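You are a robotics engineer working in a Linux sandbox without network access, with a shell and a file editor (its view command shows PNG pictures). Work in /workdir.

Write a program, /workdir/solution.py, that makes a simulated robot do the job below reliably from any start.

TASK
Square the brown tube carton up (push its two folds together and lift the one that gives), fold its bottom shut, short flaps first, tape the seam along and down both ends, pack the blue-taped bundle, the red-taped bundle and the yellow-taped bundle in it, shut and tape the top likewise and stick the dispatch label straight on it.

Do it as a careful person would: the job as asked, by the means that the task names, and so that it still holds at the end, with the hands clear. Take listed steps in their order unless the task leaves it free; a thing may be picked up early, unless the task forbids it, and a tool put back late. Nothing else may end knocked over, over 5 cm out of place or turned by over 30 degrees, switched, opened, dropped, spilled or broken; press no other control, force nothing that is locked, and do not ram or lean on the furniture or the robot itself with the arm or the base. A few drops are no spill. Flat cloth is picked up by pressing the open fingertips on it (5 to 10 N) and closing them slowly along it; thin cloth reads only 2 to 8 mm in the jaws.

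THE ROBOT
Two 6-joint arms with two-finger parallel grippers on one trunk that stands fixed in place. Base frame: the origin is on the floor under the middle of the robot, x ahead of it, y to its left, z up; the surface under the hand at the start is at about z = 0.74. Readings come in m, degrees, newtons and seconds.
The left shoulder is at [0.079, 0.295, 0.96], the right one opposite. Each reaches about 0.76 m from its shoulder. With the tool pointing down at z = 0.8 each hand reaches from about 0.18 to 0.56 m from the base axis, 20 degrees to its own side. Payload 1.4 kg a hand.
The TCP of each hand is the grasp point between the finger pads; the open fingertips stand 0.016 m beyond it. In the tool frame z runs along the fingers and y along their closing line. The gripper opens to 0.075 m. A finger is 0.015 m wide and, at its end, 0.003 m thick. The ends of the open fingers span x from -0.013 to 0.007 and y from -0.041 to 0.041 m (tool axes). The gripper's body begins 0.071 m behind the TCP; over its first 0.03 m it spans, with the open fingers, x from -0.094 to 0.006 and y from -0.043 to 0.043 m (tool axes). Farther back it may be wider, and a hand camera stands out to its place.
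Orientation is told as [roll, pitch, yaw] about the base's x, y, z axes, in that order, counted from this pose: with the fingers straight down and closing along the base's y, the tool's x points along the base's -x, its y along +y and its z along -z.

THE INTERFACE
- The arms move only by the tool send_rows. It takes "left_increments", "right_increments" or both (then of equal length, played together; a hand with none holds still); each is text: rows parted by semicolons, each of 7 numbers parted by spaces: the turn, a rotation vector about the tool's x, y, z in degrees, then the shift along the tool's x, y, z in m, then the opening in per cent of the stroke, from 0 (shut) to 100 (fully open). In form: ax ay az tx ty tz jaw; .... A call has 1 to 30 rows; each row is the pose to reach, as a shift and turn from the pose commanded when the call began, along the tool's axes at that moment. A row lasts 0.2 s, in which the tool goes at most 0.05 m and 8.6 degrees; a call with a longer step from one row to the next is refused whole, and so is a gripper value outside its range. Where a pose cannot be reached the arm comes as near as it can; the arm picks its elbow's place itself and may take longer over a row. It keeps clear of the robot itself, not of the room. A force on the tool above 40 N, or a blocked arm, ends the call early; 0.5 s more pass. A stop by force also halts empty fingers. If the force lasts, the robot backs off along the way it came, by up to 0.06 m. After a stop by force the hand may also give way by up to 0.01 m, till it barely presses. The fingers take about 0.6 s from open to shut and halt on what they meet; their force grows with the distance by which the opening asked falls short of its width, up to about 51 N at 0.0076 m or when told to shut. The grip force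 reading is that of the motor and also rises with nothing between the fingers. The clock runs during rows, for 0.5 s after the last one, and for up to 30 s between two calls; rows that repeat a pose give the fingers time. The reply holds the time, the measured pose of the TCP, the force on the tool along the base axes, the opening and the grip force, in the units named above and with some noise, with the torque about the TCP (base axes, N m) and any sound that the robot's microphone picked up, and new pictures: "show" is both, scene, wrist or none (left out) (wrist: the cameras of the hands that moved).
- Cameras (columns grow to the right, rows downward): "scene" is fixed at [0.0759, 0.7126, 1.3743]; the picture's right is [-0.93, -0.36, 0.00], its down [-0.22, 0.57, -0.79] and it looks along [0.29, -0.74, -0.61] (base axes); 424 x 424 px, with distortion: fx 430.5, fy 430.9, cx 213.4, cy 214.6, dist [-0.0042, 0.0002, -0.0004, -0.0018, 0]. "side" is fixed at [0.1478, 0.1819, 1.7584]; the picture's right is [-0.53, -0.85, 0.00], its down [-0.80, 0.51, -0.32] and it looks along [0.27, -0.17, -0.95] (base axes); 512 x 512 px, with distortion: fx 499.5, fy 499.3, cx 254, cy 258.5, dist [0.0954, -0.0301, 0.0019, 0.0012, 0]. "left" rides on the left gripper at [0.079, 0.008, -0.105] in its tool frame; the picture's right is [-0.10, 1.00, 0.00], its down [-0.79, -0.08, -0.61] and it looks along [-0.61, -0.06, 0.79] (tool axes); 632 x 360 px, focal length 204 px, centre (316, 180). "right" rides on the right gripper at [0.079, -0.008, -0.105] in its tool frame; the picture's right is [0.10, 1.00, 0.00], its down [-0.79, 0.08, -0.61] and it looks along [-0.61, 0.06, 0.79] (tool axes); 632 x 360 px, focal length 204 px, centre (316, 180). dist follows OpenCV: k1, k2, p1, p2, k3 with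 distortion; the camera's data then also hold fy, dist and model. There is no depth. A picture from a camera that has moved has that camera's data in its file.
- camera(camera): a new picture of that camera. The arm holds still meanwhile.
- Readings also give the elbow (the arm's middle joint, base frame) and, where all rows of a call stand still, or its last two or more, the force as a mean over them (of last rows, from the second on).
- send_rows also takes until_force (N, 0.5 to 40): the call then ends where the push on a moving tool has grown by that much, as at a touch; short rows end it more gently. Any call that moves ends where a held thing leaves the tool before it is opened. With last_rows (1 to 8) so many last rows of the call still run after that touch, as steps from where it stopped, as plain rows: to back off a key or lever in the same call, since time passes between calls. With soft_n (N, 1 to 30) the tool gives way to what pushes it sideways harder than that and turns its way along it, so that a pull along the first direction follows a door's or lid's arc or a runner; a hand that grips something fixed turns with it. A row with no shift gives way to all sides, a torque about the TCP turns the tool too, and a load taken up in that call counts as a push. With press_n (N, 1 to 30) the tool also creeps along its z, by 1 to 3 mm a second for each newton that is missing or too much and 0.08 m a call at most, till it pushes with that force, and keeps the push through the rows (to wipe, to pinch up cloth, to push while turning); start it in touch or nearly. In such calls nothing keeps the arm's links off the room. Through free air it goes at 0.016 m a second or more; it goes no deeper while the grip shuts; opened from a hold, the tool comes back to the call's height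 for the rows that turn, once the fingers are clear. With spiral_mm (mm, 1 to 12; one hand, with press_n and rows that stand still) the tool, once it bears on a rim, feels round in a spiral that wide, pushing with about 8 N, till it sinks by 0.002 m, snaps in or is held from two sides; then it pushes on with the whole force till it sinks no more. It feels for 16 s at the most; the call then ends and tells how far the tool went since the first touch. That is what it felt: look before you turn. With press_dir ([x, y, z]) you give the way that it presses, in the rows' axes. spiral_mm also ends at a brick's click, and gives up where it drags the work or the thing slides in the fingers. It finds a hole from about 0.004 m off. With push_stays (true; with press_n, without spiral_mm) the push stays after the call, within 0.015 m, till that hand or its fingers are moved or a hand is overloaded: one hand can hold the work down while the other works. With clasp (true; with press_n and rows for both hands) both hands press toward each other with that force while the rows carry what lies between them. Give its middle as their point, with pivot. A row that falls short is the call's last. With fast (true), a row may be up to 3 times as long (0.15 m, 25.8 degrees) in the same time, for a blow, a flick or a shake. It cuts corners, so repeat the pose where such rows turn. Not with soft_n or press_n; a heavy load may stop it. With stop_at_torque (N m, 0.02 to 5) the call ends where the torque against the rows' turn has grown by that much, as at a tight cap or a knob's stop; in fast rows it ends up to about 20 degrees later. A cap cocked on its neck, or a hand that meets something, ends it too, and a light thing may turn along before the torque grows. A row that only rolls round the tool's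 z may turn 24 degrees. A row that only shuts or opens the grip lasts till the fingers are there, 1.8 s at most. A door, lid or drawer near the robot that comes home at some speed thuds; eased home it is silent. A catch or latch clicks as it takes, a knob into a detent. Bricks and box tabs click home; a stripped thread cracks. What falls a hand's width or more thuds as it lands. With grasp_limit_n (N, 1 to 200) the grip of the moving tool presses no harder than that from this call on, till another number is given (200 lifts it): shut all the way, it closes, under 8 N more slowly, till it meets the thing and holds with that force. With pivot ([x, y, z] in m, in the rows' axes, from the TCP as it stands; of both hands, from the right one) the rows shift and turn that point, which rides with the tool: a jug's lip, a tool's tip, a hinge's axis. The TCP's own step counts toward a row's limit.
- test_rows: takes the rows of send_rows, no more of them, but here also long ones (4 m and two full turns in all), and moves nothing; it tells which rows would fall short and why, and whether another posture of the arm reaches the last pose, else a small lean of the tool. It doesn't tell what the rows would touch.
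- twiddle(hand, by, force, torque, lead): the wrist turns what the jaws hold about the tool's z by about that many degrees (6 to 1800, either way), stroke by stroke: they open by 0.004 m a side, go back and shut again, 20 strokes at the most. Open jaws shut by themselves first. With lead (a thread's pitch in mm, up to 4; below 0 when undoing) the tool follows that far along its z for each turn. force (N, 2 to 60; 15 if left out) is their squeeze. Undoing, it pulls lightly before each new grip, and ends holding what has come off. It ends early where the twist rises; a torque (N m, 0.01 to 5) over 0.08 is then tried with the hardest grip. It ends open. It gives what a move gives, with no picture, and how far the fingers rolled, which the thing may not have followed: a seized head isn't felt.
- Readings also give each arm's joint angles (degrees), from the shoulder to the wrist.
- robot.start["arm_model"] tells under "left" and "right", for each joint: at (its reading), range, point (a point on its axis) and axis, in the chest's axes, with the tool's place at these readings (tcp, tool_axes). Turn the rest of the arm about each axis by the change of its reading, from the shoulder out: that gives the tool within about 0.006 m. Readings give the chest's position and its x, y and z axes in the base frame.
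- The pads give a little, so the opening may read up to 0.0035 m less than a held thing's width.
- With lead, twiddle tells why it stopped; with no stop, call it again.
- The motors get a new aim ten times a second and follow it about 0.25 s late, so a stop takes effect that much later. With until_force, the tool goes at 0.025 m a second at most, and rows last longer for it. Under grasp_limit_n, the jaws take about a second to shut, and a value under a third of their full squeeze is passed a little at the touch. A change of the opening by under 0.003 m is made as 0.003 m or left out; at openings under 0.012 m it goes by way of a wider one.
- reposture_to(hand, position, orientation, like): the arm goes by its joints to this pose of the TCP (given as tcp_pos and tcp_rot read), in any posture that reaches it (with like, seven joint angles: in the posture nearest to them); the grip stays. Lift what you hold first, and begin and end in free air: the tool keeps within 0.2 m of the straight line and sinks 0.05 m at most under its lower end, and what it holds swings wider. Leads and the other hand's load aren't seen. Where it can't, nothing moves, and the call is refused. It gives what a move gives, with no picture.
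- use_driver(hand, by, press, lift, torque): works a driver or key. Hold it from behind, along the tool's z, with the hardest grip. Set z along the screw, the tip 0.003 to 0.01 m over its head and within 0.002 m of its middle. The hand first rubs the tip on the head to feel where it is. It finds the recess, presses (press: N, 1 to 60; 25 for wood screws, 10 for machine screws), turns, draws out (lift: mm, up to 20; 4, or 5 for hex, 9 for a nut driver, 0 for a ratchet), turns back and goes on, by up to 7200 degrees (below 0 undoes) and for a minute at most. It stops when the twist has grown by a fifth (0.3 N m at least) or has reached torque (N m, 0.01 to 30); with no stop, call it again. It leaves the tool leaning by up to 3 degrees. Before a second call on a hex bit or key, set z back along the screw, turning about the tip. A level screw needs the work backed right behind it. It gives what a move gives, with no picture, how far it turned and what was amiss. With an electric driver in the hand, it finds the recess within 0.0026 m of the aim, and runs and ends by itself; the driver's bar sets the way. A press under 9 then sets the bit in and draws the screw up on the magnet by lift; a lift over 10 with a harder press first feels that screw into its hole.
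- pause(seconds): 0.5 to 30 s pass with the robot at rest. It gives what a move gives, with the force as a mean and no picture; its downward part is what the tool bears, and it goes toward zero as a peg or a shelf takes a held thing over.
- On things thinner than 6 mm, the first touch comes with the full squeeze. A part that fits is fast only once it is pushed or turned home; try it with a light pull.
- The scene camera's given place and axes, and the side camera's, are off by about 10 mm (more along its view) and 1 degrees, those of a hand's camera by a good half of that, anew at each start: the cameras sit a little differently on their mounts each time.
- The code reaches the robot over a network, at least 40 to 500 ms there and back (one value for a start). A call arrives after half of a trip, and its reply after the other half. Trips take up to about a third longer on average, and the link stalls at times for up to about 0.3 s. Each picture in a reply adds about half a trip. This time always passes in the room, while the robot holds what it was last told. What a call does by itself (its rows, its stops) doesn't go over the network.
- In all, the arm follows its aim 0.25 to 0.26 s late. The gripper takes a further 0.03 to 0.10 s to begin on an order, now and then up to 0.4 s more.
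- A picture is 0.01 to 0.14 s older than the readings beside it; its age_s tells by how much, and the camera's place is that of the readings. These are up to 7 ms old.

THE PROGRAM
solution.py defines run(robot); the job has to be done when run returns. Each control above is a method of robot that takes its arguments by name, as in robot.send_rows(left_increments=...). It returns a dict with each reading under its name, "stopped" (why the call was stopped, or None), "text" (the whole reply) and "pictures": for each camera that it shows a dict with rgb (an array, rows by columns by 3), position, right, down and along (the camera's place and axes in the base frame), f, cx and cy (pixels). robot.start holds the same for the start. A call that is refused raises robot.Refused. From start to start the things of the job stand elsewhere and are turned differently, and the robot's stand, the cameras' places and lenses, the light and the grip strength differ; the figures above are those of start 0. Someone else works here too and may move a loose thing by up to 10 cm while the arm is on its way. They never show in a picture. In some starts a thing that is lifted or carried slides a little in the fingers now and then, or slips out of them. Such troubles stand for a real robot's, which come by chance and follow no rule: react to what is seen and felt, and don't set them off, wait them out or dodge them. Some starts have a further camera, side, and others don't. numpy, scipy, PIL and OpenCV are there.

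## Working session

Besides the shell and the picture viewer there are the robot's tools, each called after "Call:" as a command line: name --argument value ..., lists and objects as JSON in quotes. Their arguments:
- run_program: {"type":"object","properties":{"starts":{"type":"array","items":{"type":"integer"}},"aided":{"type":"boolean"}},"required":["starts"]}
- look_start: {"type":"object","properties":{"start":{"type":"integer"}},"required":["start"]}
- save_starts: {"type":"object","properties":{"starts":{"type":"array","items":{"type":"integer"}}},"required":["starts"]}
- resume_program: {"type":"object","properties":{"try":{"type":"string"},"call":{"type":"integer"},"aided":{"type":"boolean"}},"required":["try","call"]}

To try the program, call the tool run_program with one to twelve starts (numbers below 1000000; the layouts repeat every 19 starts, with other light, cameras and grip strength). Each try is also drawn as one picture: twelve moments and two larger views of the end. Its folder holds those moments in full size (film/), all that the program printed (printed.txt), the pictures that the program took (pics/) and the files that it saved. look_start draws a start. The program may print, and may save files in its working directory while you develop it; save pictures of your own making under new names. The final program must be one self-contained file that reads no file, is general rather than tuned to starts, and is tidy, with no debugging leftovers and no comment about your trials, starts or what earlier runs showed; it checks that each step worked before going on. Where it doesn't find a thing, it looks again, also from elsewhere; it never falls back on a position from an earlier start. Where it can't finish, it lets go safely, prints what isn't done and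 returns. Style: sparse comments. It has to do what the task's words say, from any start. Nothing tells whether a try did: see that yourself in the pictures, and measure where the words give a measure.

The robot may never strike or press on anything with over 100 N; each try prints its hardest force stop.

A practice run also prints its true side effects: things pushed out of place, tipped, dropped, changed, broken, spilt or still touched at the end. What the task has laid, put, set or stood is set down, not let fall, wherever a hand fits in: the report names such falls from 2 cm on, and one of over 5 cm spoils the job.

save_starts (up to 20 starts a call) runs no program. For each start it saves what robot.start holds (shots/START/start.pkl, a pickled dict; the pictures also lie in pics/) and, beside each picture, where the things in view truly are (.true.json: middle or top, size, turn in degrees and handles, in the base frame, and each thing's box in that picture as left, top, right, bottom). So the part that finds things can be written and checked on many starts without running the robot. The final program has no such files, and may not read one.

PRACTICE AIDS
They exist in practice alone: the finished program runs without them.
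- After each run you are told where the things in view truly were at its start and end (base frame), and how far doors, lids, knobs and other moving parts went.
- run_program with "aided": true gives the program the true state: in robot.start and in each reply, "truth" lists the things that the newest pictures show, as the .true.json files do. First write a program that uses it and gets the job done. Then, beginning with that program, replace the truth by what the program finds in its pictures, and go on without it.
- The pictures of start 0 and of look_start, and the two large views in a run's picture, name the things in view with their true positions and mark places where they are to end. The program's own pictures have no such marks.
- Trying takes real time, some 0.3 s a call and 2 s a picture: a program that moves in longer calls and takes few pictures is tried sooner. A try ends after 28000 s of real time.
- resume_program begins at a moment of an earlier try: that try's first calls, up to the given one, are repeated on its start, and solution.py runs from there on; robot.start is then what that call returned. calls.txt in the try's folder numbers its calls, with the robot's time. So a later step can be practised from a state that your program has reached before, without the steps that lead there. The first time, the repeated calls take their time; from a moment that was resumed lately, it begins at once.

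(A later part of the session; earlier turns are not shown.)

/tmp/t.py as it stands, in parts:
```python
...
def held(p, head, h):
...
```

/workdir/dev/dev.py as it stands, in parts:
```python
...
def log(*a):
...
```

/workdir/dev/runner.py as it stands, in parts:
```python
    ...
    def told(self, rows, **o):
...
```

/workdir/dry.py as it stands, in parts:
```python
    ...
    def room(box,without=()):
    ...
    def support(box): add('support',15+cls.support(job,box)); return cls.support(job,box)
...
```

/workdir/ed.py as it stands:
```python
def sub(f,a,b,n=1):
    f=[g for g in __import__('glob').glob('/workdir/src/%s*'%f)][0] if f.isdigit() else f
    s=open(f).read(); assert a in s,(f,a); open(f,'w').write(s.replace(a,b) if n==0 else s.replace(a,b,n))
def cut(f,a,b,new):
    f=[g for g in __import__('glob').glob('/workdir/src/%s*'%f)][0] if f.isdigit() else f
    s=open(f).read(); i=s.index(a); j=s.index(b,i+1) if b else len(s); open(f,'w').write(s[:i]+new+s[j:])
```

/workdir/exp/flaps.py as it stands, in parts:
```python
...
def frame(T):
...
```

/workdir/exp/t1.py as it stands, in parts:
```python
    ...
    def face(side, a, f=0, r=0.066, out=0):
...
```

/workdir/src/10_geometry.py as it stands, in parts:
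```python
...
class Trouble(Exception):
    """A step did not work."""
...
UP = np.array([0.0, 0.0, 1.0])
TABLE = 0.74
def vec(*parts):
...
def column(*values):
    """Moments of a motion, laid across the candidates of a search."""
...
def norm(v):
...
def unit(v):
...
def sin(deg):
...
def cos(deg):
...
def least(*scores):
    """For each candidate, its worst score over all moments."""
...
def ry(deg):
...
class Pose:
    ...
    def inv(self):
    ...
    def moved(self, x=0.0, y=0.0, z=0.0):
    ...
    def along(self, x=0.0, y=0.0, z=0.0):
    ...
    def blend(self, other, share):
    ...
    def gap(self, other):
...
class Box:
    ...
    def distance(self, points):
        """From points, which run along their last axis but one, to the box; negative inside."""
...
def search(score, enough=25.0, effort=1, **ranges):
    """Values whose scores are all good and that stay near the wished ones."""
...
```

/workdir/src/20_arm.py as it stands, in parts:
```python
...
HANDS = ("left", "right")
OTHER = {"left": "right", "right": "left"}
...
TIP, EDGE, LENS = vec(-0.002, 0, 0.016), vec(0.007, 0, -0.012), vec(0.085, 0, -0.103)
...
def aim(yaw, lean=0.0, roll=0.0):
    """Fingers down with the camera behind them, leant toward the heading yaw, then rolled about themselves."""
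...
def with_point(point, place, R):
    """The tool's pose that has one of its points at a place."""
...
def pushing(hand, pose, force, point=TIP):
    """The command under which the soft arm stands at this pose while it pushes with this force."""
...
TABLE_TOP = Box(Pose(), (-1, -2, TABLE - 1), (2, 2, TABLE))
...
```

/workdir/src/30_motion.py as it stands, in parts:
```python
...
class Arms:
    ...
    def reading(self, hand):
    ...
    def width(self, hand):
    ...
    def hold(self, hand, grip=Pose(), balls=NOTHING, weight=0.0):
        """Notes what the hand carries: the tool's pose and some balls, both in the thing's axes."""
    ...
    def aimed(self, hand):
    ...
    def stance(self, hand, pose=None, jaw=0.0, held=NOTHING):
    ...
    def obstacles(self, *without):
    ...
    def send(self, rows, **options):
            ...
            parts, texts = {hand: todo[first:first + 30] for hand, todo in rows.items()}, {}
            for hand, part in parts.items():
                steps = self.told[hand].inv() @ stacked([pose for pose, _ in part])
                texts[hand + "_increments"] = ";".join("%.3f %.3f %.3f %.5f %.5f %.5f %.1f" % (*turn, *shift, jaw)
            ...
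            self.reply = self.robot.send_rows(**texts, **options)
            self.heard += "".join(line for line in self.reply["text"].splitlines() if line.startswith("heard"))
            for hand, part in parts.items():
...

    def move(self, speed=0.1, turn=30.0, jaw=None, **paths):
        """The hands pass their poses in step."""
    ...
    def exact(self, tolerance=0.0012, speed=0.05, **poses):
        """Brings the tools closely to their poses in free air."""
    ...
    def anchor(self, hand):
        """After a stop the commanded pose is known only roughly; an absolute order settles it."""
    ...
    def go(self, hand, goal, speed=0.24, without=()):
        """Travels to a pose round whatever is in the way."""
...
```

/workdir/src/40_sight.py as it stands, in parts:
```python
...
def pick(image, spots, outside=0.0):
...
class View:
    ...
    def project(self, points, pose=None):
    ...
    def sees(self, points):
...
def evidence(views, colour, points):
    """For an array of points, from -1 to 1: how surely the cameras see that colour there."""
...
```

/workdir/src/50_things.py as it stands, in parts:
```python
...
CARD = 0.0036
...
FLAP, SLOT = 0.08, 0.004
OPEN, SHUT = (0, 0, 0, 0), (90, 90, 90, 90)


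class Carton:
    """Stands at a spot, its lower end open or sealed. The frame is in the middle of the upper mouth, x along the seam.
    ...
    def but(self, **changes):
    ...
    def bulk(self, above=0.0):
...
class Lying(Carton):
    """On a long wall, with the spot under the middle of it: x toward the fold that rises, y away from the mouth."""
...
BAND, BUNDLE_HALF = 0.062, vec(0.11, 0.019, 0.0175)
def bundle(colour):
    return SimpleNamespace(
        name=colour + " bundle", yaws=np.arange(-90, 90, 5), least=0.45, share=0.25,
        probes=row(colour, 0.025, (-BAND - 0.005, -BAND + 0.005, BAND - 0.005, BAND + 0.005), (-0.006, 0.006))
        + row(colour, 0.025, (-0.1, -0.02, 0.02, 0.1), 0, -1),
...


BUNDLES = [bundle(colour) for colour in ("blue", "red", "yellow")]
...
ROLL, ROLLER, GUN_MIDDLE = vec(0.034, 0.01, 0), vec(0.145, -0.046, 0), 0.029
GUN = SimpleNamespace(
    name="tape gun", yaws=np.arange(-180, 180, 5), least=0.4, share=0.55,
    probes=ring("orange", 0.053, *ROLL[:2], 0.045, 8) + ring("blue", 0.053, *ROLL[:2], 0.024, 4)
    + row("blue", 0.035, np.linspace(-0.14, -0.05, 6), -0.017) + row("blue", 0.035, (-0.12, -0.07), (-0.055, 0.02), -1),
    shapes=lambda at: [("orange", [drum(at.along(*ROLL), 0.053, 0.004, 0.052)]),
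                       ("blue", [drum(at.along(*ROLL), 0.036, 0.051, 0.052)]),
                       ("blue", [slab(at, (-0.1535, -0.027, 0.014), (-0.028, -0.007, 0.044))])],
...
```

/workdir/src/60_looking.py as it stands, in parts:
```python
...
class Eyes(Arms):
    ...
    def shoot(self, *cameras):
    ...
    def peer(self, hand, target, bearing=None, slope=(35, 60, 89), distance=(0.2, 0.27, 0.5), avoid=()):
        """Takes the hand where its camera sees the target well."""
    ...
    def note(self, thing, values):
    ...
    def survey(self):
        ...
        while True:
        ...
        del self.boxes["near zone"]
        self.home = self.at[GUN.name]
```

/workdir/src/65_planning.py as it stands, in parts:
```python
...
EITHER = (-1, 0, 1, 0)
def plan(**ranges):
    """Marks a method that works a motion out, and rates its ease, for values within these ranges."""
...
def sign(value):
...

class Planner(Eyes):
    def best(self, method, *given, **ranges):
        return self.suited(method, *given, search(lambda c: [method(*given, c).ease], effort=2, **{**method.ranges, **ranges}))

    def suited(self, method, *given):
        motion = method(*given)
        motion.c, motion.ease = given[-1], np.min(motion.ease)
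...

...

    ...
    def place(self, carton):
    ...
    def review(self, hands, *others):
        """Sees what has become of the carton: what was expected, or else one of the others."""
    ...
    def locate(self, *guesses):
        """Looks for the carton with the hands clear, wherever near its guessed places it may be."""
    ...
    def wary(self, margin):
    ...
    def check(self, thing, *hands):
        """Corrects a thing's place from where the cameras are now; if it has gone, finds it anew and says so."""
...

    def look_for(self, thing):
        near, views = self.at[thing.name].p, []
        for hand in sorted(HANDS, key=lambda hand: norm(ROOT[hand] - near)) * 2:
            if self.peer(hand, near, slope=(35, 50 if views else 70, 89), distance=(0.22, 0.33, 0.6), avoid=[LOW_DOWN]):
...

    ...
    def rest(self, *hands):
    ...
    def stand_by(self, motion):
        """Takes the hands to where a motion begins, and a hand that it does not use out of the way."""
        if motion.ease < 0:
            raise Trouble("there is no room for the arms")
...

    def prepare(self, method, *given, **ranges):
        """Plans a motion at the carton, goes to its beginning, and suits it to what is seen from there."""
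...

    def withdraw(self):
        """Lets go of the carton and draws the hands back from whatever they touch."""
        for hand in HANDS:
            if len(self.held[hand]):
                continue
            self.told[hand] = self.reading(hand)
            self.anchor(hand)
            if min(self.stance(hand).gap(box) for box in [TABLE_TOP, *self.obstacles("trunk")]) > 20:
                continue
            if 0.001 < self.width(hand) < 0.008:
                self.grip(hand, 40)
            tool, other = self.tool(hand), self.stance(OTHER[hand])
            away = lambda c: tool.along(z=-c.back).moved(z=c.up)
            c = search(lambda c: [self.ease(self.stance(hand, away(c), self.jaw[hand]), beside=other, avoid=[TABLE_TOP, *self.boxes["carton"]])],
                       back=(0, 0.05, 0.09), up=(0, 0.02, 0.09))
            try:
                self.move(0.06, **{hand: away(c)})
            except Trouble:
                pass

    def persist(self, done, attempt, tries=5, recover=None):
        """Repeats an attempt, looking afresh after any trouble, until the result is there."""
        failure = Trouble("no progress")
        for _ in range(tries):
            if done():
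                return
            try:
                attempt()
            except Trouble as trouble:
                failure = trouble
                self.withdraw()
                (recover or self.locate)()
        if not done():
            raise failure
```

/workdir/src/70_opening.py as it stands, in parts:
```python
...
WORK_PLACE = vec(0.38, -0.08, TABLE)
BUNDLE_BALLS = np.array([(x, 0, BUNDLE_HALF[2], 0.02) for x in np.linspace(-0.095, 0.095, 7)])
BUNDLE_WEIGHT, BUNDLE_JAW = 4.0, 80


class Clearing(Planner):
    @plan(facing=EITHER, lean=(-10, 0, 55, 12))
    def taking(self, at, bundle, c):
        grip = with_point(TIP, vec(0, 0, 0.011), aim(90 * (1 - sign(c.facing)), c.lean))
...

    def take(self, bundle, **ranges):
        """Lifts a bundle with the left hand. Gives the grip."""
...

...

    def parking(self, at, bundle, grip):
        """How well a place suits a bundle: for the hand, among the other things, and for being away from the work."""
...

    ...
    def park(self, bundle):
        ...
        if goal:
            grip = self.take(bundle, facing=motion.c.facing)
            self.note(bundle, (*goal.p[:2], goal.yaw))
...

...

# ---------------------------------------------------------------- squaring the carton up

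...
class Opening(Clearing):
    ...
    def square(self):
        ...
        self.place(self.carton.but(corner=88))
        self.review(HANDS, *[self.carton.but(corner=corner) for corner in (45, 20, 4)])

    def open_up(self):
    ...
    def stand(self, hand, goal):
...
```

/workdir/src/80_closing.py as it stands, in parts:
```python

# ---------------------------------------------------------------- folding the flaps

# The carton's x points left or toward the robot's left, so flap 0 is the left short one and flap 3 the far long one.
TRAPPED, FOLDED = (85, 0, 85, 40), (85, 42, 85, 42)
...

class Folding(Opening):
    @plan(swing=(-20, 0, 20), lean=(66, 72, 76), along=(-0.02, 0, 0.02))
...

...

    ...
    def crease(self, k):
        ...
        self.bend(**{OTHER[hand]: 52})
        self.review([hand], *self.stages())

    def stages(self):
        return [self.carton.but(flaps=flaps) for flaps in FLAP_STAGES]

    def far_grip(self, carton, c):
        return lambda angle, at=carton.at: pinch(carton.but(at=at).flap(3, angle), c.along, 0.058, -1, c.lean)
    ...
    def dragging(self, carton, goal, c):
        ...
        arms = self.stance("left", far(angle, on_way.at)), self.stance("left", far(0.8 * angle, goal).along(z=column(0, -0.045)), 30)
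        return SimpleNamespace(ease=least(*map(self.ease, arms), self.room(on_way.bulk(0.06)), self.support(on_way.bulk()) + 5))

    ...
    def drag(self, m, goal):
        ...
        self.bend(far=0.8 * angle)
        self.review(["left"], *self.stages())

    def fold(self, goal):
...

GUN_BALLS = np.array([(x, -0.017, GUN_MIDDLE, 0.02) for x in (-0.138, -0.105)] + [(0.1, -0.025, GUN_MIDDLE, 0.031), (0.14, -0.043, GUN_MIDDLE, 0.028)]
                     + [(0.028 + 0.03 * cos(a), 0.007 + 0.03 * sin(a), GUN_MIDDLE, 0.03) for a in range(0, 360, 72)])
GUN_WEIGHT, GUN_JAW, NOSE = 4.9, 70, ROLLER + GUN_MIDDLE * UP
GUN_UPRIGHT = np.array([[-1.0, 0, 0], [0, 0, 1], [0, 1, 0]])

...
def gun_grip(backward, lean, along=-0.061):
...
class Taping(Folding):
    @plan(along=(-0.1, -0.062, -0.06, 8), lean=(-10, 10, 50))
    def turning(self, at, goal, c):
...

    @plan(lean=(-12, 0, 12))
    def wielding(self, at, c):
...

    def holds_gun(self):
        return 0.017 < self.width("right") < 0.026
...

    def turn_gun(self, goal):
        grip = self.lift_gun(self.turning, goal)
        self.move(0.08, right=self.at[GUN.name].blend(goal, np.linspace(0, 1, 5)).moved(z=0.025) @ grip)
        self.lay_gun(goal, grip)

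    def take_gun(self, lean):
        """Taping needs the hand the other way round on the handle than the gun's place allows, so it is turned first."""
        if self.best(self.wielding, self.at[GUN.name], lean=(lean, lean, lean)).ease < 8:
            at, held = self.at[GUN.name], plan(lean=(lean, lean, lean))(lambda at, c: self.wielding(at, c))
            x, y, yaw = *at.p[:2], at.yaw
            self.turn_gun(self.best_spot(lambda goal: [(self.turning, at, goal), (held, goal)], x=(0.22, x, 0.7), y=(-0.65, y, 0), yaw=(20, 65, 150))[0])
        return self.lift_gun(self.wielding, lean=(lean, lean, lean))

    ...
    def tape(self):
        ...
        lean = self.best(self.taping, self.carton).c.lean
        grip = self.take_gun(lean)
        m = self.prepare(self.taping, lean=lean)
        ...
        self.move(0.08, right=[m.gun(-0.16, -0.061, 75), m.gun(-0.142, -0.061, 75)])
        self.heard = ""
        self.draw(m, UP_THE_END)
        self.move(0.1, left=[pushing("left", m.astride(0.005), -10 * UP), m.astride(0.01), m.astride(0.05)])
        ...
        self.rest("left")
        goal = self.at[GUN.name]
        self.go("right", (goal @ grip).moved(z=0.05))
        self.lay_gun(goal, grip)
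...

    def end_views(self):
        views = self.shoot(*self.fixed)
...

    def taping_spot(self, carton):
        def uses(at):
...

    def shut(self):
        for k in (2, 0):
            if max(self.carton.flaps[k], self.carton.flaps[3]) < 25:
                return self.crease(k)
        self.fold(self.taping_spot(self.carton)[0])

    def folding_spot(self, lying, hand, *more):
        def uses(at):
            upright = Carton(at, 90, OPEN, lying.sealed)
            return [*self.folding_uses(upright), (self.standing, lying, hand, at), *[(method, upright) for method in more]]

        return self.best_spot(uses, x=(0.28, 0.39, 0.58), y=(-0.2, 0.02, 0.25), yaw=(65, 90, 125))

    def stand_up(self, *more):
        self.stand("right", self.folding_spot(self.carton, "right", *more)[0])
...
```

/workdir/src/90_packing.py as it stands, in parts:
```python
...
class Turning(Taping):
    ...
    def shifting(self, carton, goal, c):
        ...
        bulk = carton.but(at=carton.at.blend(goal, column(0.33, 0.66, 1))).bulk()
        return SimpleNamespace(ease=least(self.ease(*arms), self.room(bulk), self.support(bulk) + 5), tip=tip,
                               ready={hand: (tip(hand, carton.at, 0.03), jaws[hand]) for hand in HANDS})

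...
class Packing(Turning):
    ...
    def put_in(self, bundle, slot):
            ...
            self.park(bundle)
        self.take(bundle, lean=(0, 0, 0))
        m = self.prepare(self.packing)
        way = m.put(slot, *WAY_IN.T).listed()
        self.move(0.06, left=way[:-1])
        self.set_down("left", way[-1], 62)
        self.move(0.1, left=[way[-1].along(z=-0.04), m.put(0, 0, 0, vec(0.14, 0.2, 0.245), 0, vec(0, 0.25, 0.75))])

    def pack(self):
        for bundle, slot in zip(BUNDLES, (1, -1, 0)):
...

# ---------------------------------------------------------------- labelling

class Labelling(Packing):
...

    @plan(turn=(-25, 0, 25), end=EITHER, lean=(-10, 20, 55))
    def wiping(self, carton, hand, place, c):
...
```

View /workdir/v/m.png

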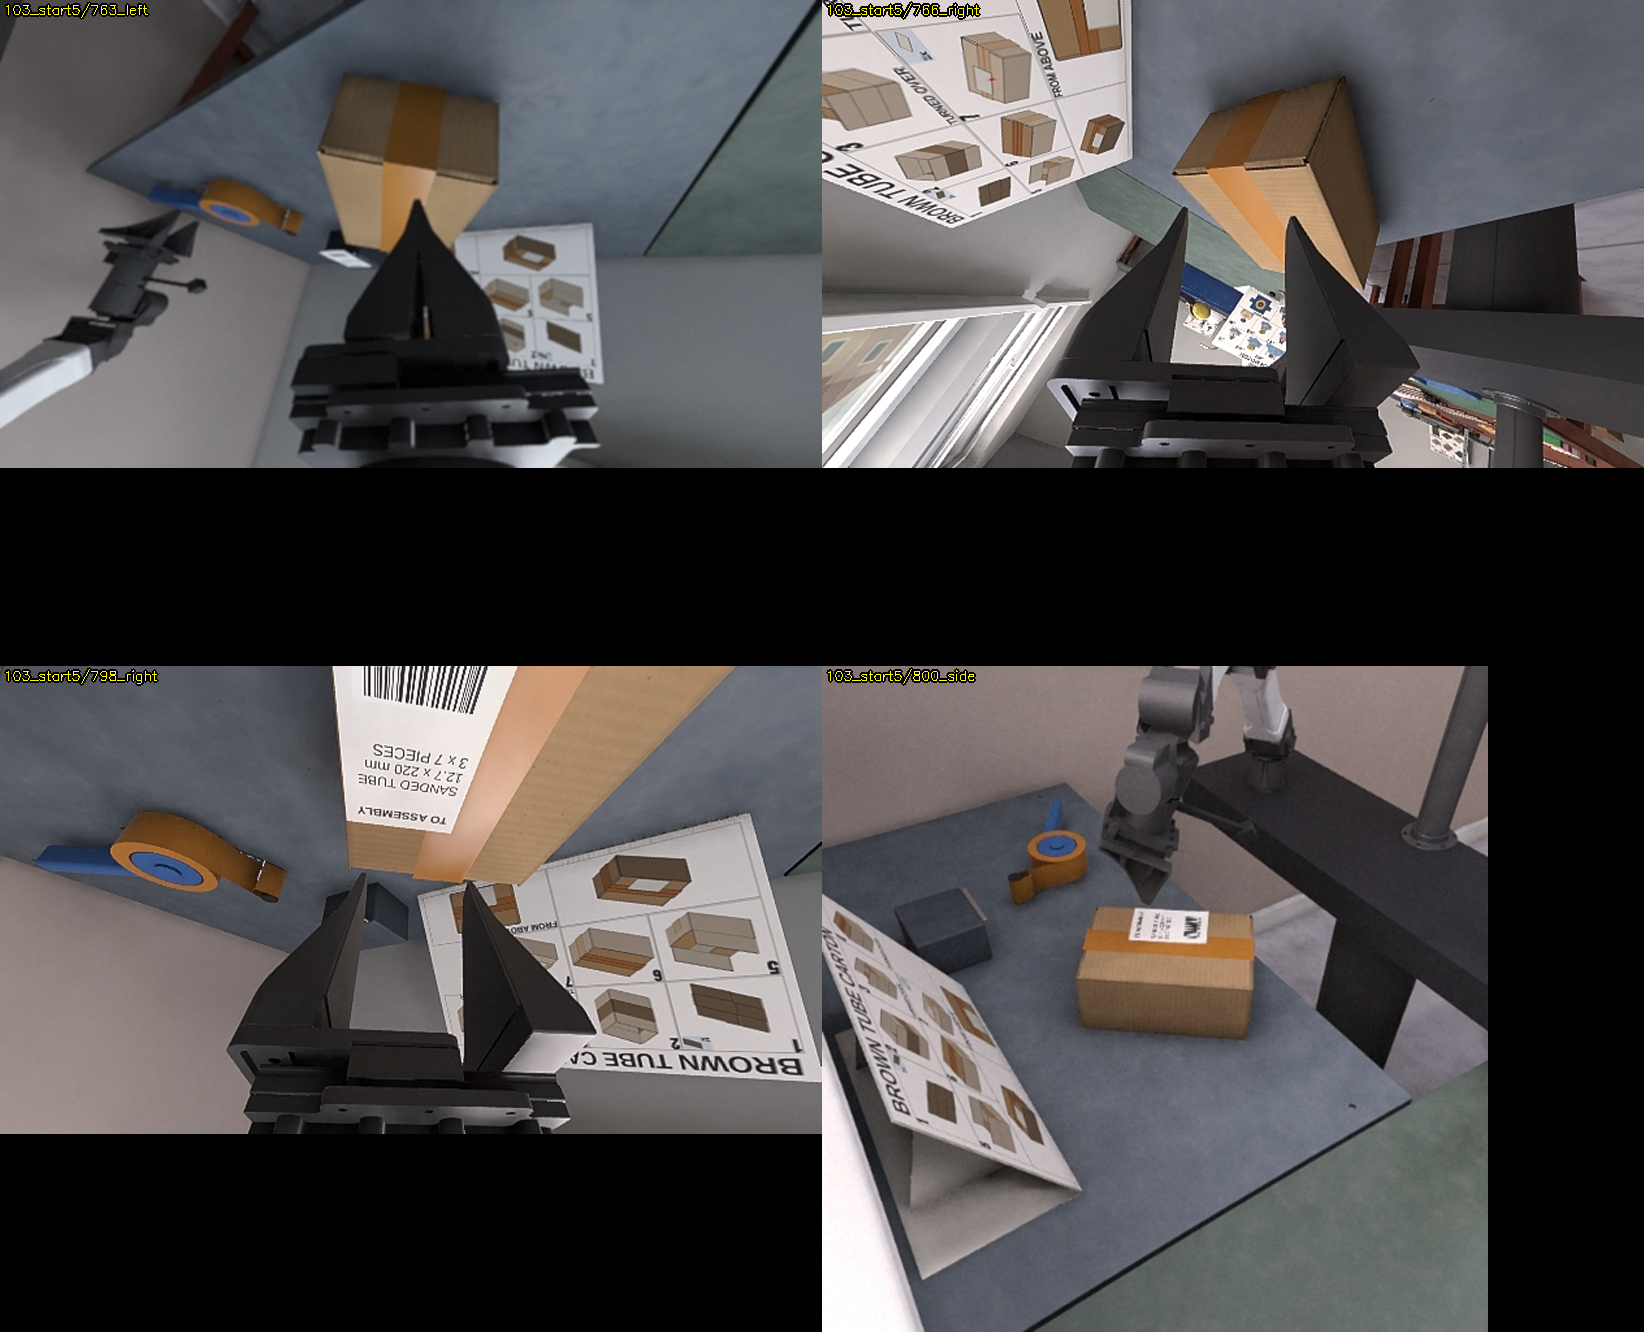

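```bash
cd /workdir && P=runs/103_start5/pics; python3 mont.py v/m.png 3 0.85 $P/770_right.png $P/780_left.png $P/781_right.png $P/782_scene.png $P/783_side.png
```

```text
(no output)
```

View /workdir/v/m.png

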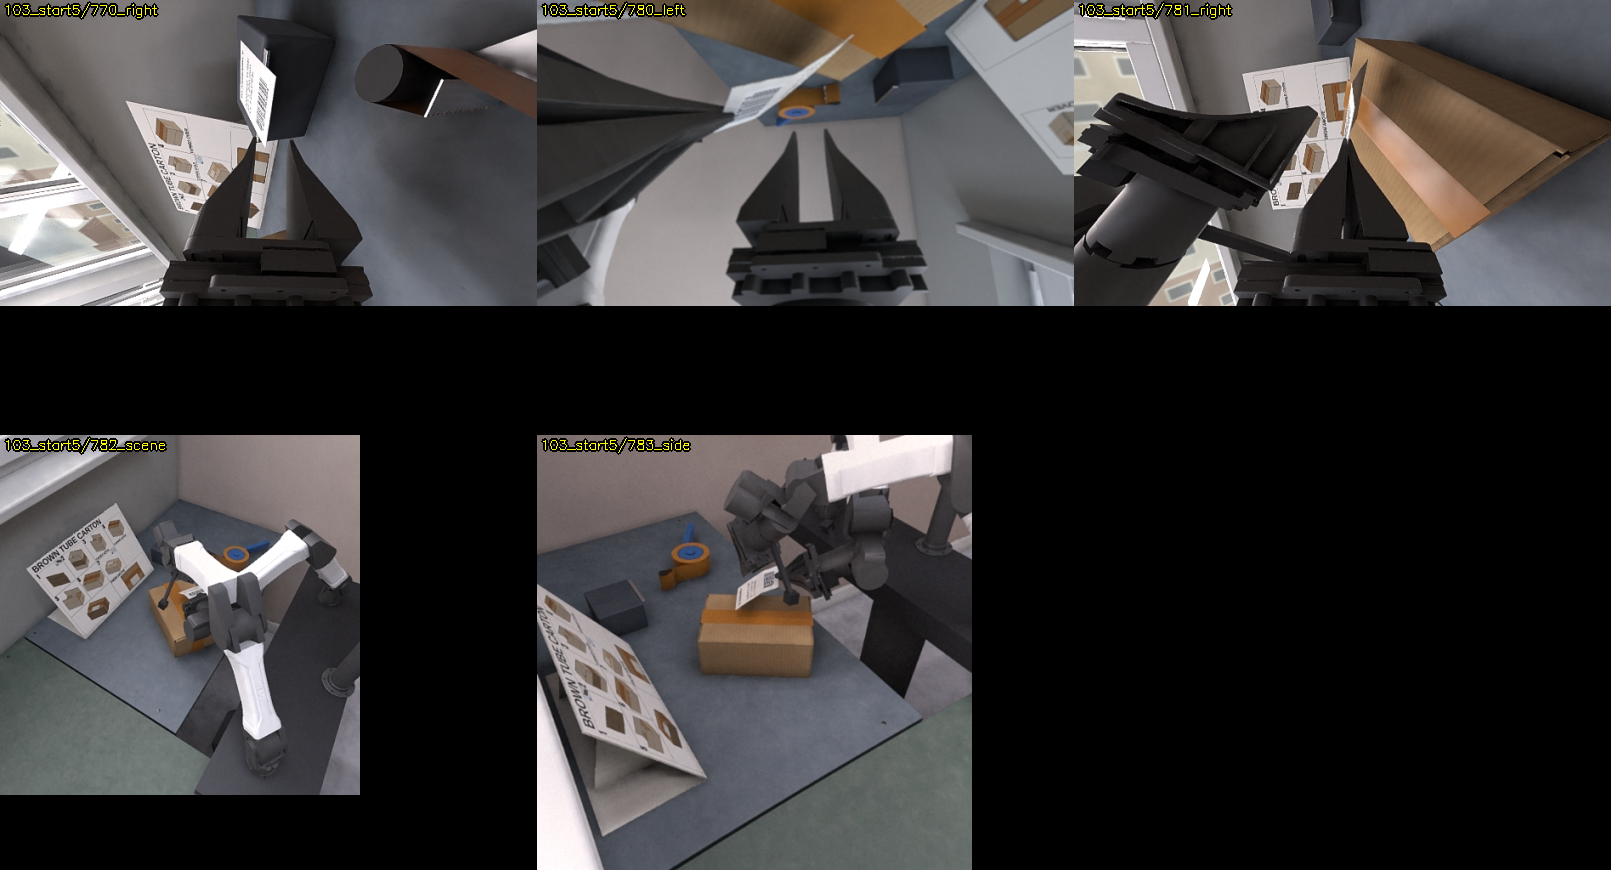

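```bash
cd /workdir && cp -r src old/src_103 && python3 - <<'E'
from ed import *
# things
sub('50','''        name=colour + " bundle", yaws=np.arange(-90, 90, 5), least=0.45, share=0.25,
''','''        name=colour + " bundle", colour=colour, yaws=np.arange(-90, 90, 5), least=0.45, share=0.25,
        hand="left", jaw=80, squeeze=25, widths=(0.029, 0.047), weight=4.0,
        balls=np.array([(x, 0, BUNDLE_HALF[2], 0.02) for x in np.linspace(-0.095, 0.095, 7)]),
''')
sub('50','''    name="tape gun", yaws=np.arange(-180, 180, 5), least=0.4, share=0.55,
''','''    name="tape gun", yaws=np.arange(-180, 180, 5), least=0.4, share=0.55,
    hand="right", jaw=70, squeeze=200, widths=(0.017, 0.026), weight=4.9,
    balls=np.array([(x, -0.017, GUN_MIDDLE, 0.02) for x in (-0.138, -0.105)] + [(0.1, -0.025, GUN_MIDDLE, 0.031), (0.14, -0.043, GUN_MIDDLE, 0.028)]
                   + [(0.028 + 0.03 * cos(a), 0.007 + 0.03 * sin(a), GUN_MIDDLE, 0.03) for a in range(0, 360, 72)]),
''')
# planning
sub('65','''class Planner(Eyes):
''','''class Planner(Eyes):
    def __init__(self, robot):
        super().__init__(robot)
        self.grips, self.homes = {}, {}

''')
sub('60','''        self.home = self.at[GUN.name]
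''','')
sub('65','''    def look_for(self, thing):
        near, views = self.at[thing.name].p, []
''','''    def look_for(self, thing, near=None):
        near, views = self.at[thing.name].p if near is None else vec(*near[:2], TABLE), []
''')
cut('65','    def withdraw(self)',None,'''    def withdraw(self):
        """Lets go of the carton and draws the hands back from whatever they touch."""
        for hand in HANDS:
            self.told[hand] = self.reading(hand)
            self.anchor(hand)
            if min(self.stance(hand).gap(box) for box in [TABLE_TOP, *self.obstacles("trunk")]) > 20:
                continue
            if 0.001 < self.width(hand) < 0.008:
                self.grip(hand, 40)
            tool, other = self.tool(hand), self.stance(OTHER[hand])
            away = lambda c: tool.along(z=-c.back).moved(z=c.up)

            def score(c):
                arm = self.stance(hand, away(c), self.jaw[hand], self.held[hand])
                return [self.ease(arm, beside=other, avoid=[TABLE_TOP, *self.boxes["carton"]])]

            try:
                self.move(0.06, **{hand: away(search(score, back=(0, 0.05, 0.09), up=(0, 0.02, 0.12)))})
            except Trouble:
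                pass

    # ------------------------------------------------------------ carrying things

    def holds(self, thing):
        return thing.widths[0] < self.width(thing.hand) < thing.widths[1]

    def grasp(self, thing, method, *given, **ranges):
        """Closes the fingers on a thing on the table."""
        hand = thing.hand
        for _ in range(5):
            motion = self.best(method, self.at[thing.name], *given, **ranges)
            self.stand_by(motion)
            if not self.check(thing, hand):
                continue
            self.homes.setdefault(thing.name, self.at[thing.name])
            pose = self.at[thing.name] @ motion.grip
            self.move(0.08, **{hand: [pose.moved(z=0.04), pose.moved(z=0.01)]})
            self.exact(0.002, **{hand: pose})
            if self.tool(hand).gap(pose)[0] < 0.006:
                self.grip(hand, 0, thing.squeeze)
            if self.holds(thing):
                self.grips[thing.name] = motion.grip
                self.hold(hand, motion.grip, thing.balls, thing.weight)
                del self.boxes[thing.name]
                return motion
            self.grip(hand, thing.jaw)
            self.move(0.1, **{hand: pose.moved(z=0.06)})
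            self.look_for(thing)
        raise Trouble("the %s cannot be taken hold of" % thing.name)

    def lift(self, thing, method, *given, **ranges):
        grip = self.grasp(thing, method, *given, **ranges).grip
        self.move(0.06, **{thing.hand: (self.at[thing.name] @ grip).moved(z=0.025)})
        if not self.holds(thing):
            raise Trouble("the %s has slipped" % thing.name)

    def set_down(self, thing, pose, jaw):
        """Lowers a thing from just above its place, and lets go."""
        self.move(0.05, **{thing.hand: pose.moved(z=0.006)})
        self.hold(thing.hand)
        self.move(0.05, **{thing.hand: pose})
        self.grip(thing.hand, jaw)
        del self.grips[thing.name]

    def lay(self, thing, goal):
        pose = goal @ self.grips[thing.name]
        if self.aimed(thing.hand).gap(pose)[0] > 0.035:
            self.go(thing.hand, pose.moved(z=0.03))
        self.set_down(thing, pose, thing.jaw)
        self.note(thing, (*goal.p[:2], goal.yaw))
        self.move(0.1, **{thing.hand: pose.moved(z=0.06)})
        self.check(thing, thing.hand)

    def free_hands(self):
        """Lays a carried thing back where it was, or finds it where it has fallen."""
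        lost = {}
        for thing in (GUN, *BUNDLES):
            if thing.name in self.grips and not self.holds(thing):
                lost[thing.name] = self.tool(thing.hand) @ self.grips.pop(thing.name).inv()
                self.note(thing, (*lost[thing.name].p[:2], lost[thing.name].yaw))
                self.hold(thing.hand)
        self.withdraw()
        for thing in (GUN, *BUNDLES):
            if thing.name in self.grips:
                self.lay(thing, self.at[thing.name])
            elif thing.name in lost:
                self.look_for(thing)

    def guesses(self):
        carton = self.carton
        if isinstance(carton, Lying):
            return [carton] + [carton.but(corner=corner) for corner in (88, 45, 20, 4) if not carton.sealed]
        return [carton] + [carton.but(flaps=flaps) for flaps in FLAP_STAGES]

    def persist(self, done, attempt, tries=5):
        """Repeats an attempt, looking afresh after any trouble, until the result is there."""
        failure = None
        for left in range(tries, -1, -1):
            try:
                if failure:
                    self.free_hands()
                    self.locate(*self.guesses())
                if done():
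                    return
                if left:
                    failure = None
                    attempt()
            except (Trouble, self.robot.Refused) as trouble:
                failure = trouble
        raise Trouble(failure or "several attempts have failed")
''')
sub('65','''    def look_for(self, thing, near=None):
        near, views = self.at[thing.name].p if near is None else vec(*near[:2], TABLE), []
''','''    def look_for(self, thing):
        near, views = self.at[thing.name].p, []
''')
sub('65','''        if motion.ease < 0:''','''        if motion.ease < -4:''')
sub('50','''OPEN, SHUT = (0, 0, 0, 0), (90, 90, 90, 90)
''','''
# The carton's x points to the robot's left or toward the robot, so the flaps are the left, near, right and far one.
OPEN, TRAPPED, FOLDED, SHUT = (0, 0, 0, 0), (85, 0, 85, 40), (85, 42, 85, 42), (90, 90, 90, 90)
FLAP_STAGES = (OPEN, (0, 0, 50, 0), (50, 0, 50, 0), TRAPPED, FOLDED, SHUT)
''')
cut('80',"# The carton's x points left",'class Folding','')
cut('80','    def stages(self)','    def far_grip','')
sub('80','*self.stages())','*self.guesses())',0)
# clearing
cut('70','BUNDLE_BALLS =','\n\nclass Clearing','')
cut('70','    def take(self','    def parking(self','')
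sub('70','BUNDLE_JAW','bundle.jaw',0)
cut('70','            grip = self.take(bundle','# ------------------------------------------------------------'+'---- squaring','''            self.lift(bundle, self.taking, bundle, facing=motion.c.facing)
            self.lay(bundle, goal)

    def clear_table(self):
        self.place(Lying(self.at["carton"], 2))
        waiting = sorted(BUNDLES, key=lambda bundle: norm(self.at[bundle.name].p - self.carton.at.p))

        def park_next():
            self.park(waiting[-1])
            waiting.pop()

        self.persist(lambda: not waiting, park_next, 8)


''')
sub('70','''self.review(HANDS, *[self.carton.but(corner=corner) for corner in (45, 20, 4)])''','self.review(HANDS, *self.guesses())')
sub('70','''self.room(bulk),
''','''self.room(bulk),
                     25 + self.support(Carton(goal).bulk()),''')
sub('70','''25 + self.support(Carton(goal).bulk()),                     self.ease''','''25 + self.support(Carton(goal).bulk()), self.ease''')
sub('80','self.support(on_way.bulk()) + 5','self.support(on_way.bulk()) + 25')
sub('90','self.support(bulk) + 5','self.support(bulk) + 25')
# taping
cut('80','GUN_BALLS =','GUN_UPRIGHT','NOSE = ROLLER + GUN_MIDDLE * UP\n')
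sub('80','GUN_BALLS','GUN.balls',0); sub('80','GUN_JAW','GUN.jaw',0)
cut('80','    @plan(along=(-0.1, -0.062','    @plan(lean=(-12, 0, 12))','''    @plan(along=(-0.14, -0.062, -0.06, 8), lean=(-10, 10, 50))
    def turning(self, at, goal, c):
        grip, on_way = gun_grip(False, c.lean, c.along), at.blend(goal, column(0, 0, 0.33, 0.66, 1, 1))
        arm = self.stance("right", on_way.moved(z=column(0.05, 0, 0, 0, 0, 0.05)) @ grip, GUN.jaw)
        boxes = GUN.boxes(at.blend(goal, column(0.33, 0.66, 1)))
        clear = [8 + 1000 * least(self.carton.bulk(FLAP).distance(box.points((3, 2, 1))).min(-1)) for box in boxes]
        ease = least(self.ease(arm, avoid=self.boxes["carton"], without=[GUN.name]) + 5, *clear, *[self.room(box, [GUN.name]) for box in boxes],
                     self.support(Box(on_way, (-0.03, -0.04, 0), (0.09, 0.05, 0))))
        return SimpleNamespace(ease=ease, grip=grip, ready={"right": ((at @ grip).moved(z=0.05), GUN.jaw)})

''')
cut('80','    def holds_gun','    def take_gun','''    def turn_gun(self, goal):
        """Draws the gun along the table by its handle."""
        grip = self.grasp(GUN, self.turning, goal).grip
        at = self.at[GUN.name]
        self.hold("right", grip, GUN.balls, GUN.weight / 3)
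        self.move(0.05, 20, right=at.blend(goal, np.linspace(0, 1, 5)) @ grip)
        self.hold("right")
        self.exact(0.003, right=goal @ grip)
        self.lay(GUN, goal)

''')
sub('80','        return self.lift_gun(self.wielding, lean=(lean, lean, lean))','        self.lift(GUN, self.wielding, lean=(lean, lean, lean))')
sub('80','        grip = self.take_gun(lean)','        self.take_gun(lean)')
sub('80','        self.heard = ""\n','')
sub('30','        self.heard = ""\n','')
cut('30','            self.heard +=','            for hand, part in parts.items():\n                self.told[hand], self','')
cut('80','        goal = self.at[GUN.name]\n        self.go("right"','        self.review(["left"]','        self.lay(GUN, self.at[GUN.name])\n')
cut('80','    def end_views','    def taping_spot','''    def tape_shows(self, views, face, alongs):
        """Whether a stripe of another colour runs along a face's x axis, wherever it is in sight."""
        points = face @ vec(alongs[:, None], vec(*np.linspace(-0.015, 0.015, 5), -0.062, -0.048, 0.048, 0.062), 0)
        contrast = np.full(len(alongs), np.nan)
        for view in views:
            colours = np.log(pick(view.rgb, view.project(points)) + 10)
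            difference = norm(np.median(colours[:, :5], 1) - np.median(colours[:, 5:], 1))
            seen = view.sees(points).all(1) & (unit(view.pose.p - points[:, 2]) @ face.R[:, 2] > 0.25)
            contrast = np.fmax(contrast, np.where(seen, difference, np.nan))
        return (contrast < 0.16).mean() < 0.3

    def taped(self):
        carton = self.carton
        if min(carton.flaps) < 78:
            return False
        views = self.shoot(*self.fixed)
        for k, hand in ((0, "left"), (2, "right")):
            wall = carton.wall(k)
            facing = wall.yaw + 180
            if self.peer(hand, wall @ vec(0, 0, -0.02), (facing - 65, facing, facing + 65, 12), (10, 40, 62, 8), (0.15, 0.22, 0.45), self.wary(0.03)):
                views += self.shoot(hand)
        ends = [self.tape_shows(views, carton.wall(k) @ Pose((CARD / 2, 0, 0), ry(90)), np.linspace(0.008, 0.034, 6)) for k in (0, 2)]
        return all(ends) and self.tape_shows(views, carton.frame.along(z=CARD / 2), np.linspace(-0.11, 0.11, 12))

''')
cut('80','    def shut(self)','    def folding_spot','''    def shut(self):
        carton = self.carton
        if min(carton.flaps[1::2]) > 25 and self.best(self.taping, carton).ease > (-4 if self.moves > 1 else 3):
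            return self.tape()
        for k in (2, 0):
            if max(carton.flaps[k], carton.flaps[3]) < 25:
                return self.crease(k)
        self.fold(self.taping_spot(carton)[0])
        self.moves += 1

''')
cut('80','    def stand_up(self',None,'''    def raise_up(self, *more):
        if self.carton.corner < 68:
            return self.open_up()
        hand = "right" if self.best(self.grasping, self.carton, "right").ease > 5 else max(HANDS, key=lambda hand: self.best(self.grasping, self.carton, hand).ease)
        self.stand(hand, self.folding_spot(self.carton, hand, *more)[0])

    def stand_up(self, *more):
        self.persist(lambda: not isinstance(self.carton, Lying), lambda: self.raise_up(*more))

    def close(self):
        self.moves = 0
        self.persist(self.taped, self.shut, 10)
''')
# packing
cut('90','        self.take(bundle, lean','        m = self.prepare(self.packing)','        self.lift(bundle, self.taking, bundle, lean=(0, 0, 0))\n')
sub('90','self.set_down("left", way[-1], 62)','self.set_down(bundle, way[-1], 62)')
cut('90','    def pack(self)','\n\n# ------------------------------------------------------------'+'---- labelling','''        if not self.shows_inside(bundle):
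            self.look_for(bundle)
            raise Trouble("the %s is not in the carton" % bundle.name)
        self.packed.append(bundle.name)

    def shows_inside(self, bundle):
        points = self.carton.at @ vec(*np.meshgrid(np.arange(-0.1, 0.1, 0.005), np.arange(-0.075, 0.076, 0.005)), 0.035)
        return (evidence(self.shoot("left"), bundle.colour, points) > 0.3).sum() > 6

    def pack(self):
        self.packed = []
        for bundle, slot in zip(BUNDLES, (1, -1, 0)):
            self.persist(lambda: bundle.name in self.packed, lambda: self.put_in(bundle, slot))
''')
sub('90','''0.25, 0.75))])

        if not''','''0.25, 0.75))])
        if not''')
cut('90','    @plan(turn=(-25, 0, 25), end=EITHER',None,'''    @plan(turn=(-25, 0, 25), end=EITHER, lean=(-10, 15, 45), hold_at=(-0.1, 0, 0.1, 1), hold_yaw=(-180, 0, 180, 0), hold_lean=(10, 45, 65))
    def wiping(self, carton, hand, place, c):
        def pad(along, up):
            return place @ with_point(TIP, vec(along * sign(c.end), 0, up), aim(90 - 90 * sign(c.end) + c.turn, c.lean))

        def steady(up):
            return carton.frame @ with_point(TIP, vec(c.hold_at, -0.068, up), aim(c.hold_yaw, c.hold_lean))

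        arms = self.stance(hand, pad(column(0.05, 0.05, -0.05), column(0.05, 0, 0)), 75), self.stance(OTHER[hand], steady(column(0.05, 0, 0)))
        return SimpleNamespace(ease=self.ease(*arms), pad=pad, steady=steady, ready={hand: (pad(0.045, 0.05), 25), OTHER[hand]: (steady(0.05), 0)})

    def wipe(self, place):
        """One hand steadies the carton while the other rubs the label down."""
        hand = max(HANDS, key=lambda hand: self.best(self.wiping, self.carton, hand, place).ease)
        other, m = OTHER[hand], self.best(self.wiping, self.carton, hand, place)
        self.stand_by(m)
        self.move(0.08, **{other: [m.steady(0.006), pushing(other, m.steady(0.002), -15 * UP)]})
        for jaw in (25, 70):
            self.move(0.08, jaw={hand: jaw}, **{hand: [m.pad(0.048, 0.015), m.pad(0.048, 0.003)]})
            self.move(0.05, **{hand: [pushing(hand, m.pad(vec(0.048, -0.052), 0), -4 * UP), m.pad(-0.052, 0.015)]})
        self.move(0.08, **{hand: m.pad(0.045, 0.05), other: [m.steady(0.006), m.steady(0.05)]})

    def finish(self):
        def at_home():
            far, turned = self.at[GUN.name].gap(self.homes[GUN.name])
            return far < 0.025 and turned < 12

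        self.persist(at_home, lambda: self.turn_gun(self.homes[GUN.name]))
        self.rest()
''')
E
grep -n "close(self\|def shut" -A3 src/80_closing.py | head -20; python3 go.py survey
```

```text
266:    def shut(self):
267-        carton = self.carton
268-        if min(carton.flaps[1::2]) > 25 and self.best(self.taping, carton).ease > (-4 if self.moves > 1 else 3):
269-            return self.tape()
--
292:    def close(self):
293-        self.moves = 0
294-        self.persist(self.taped, self.shut, 10)
```

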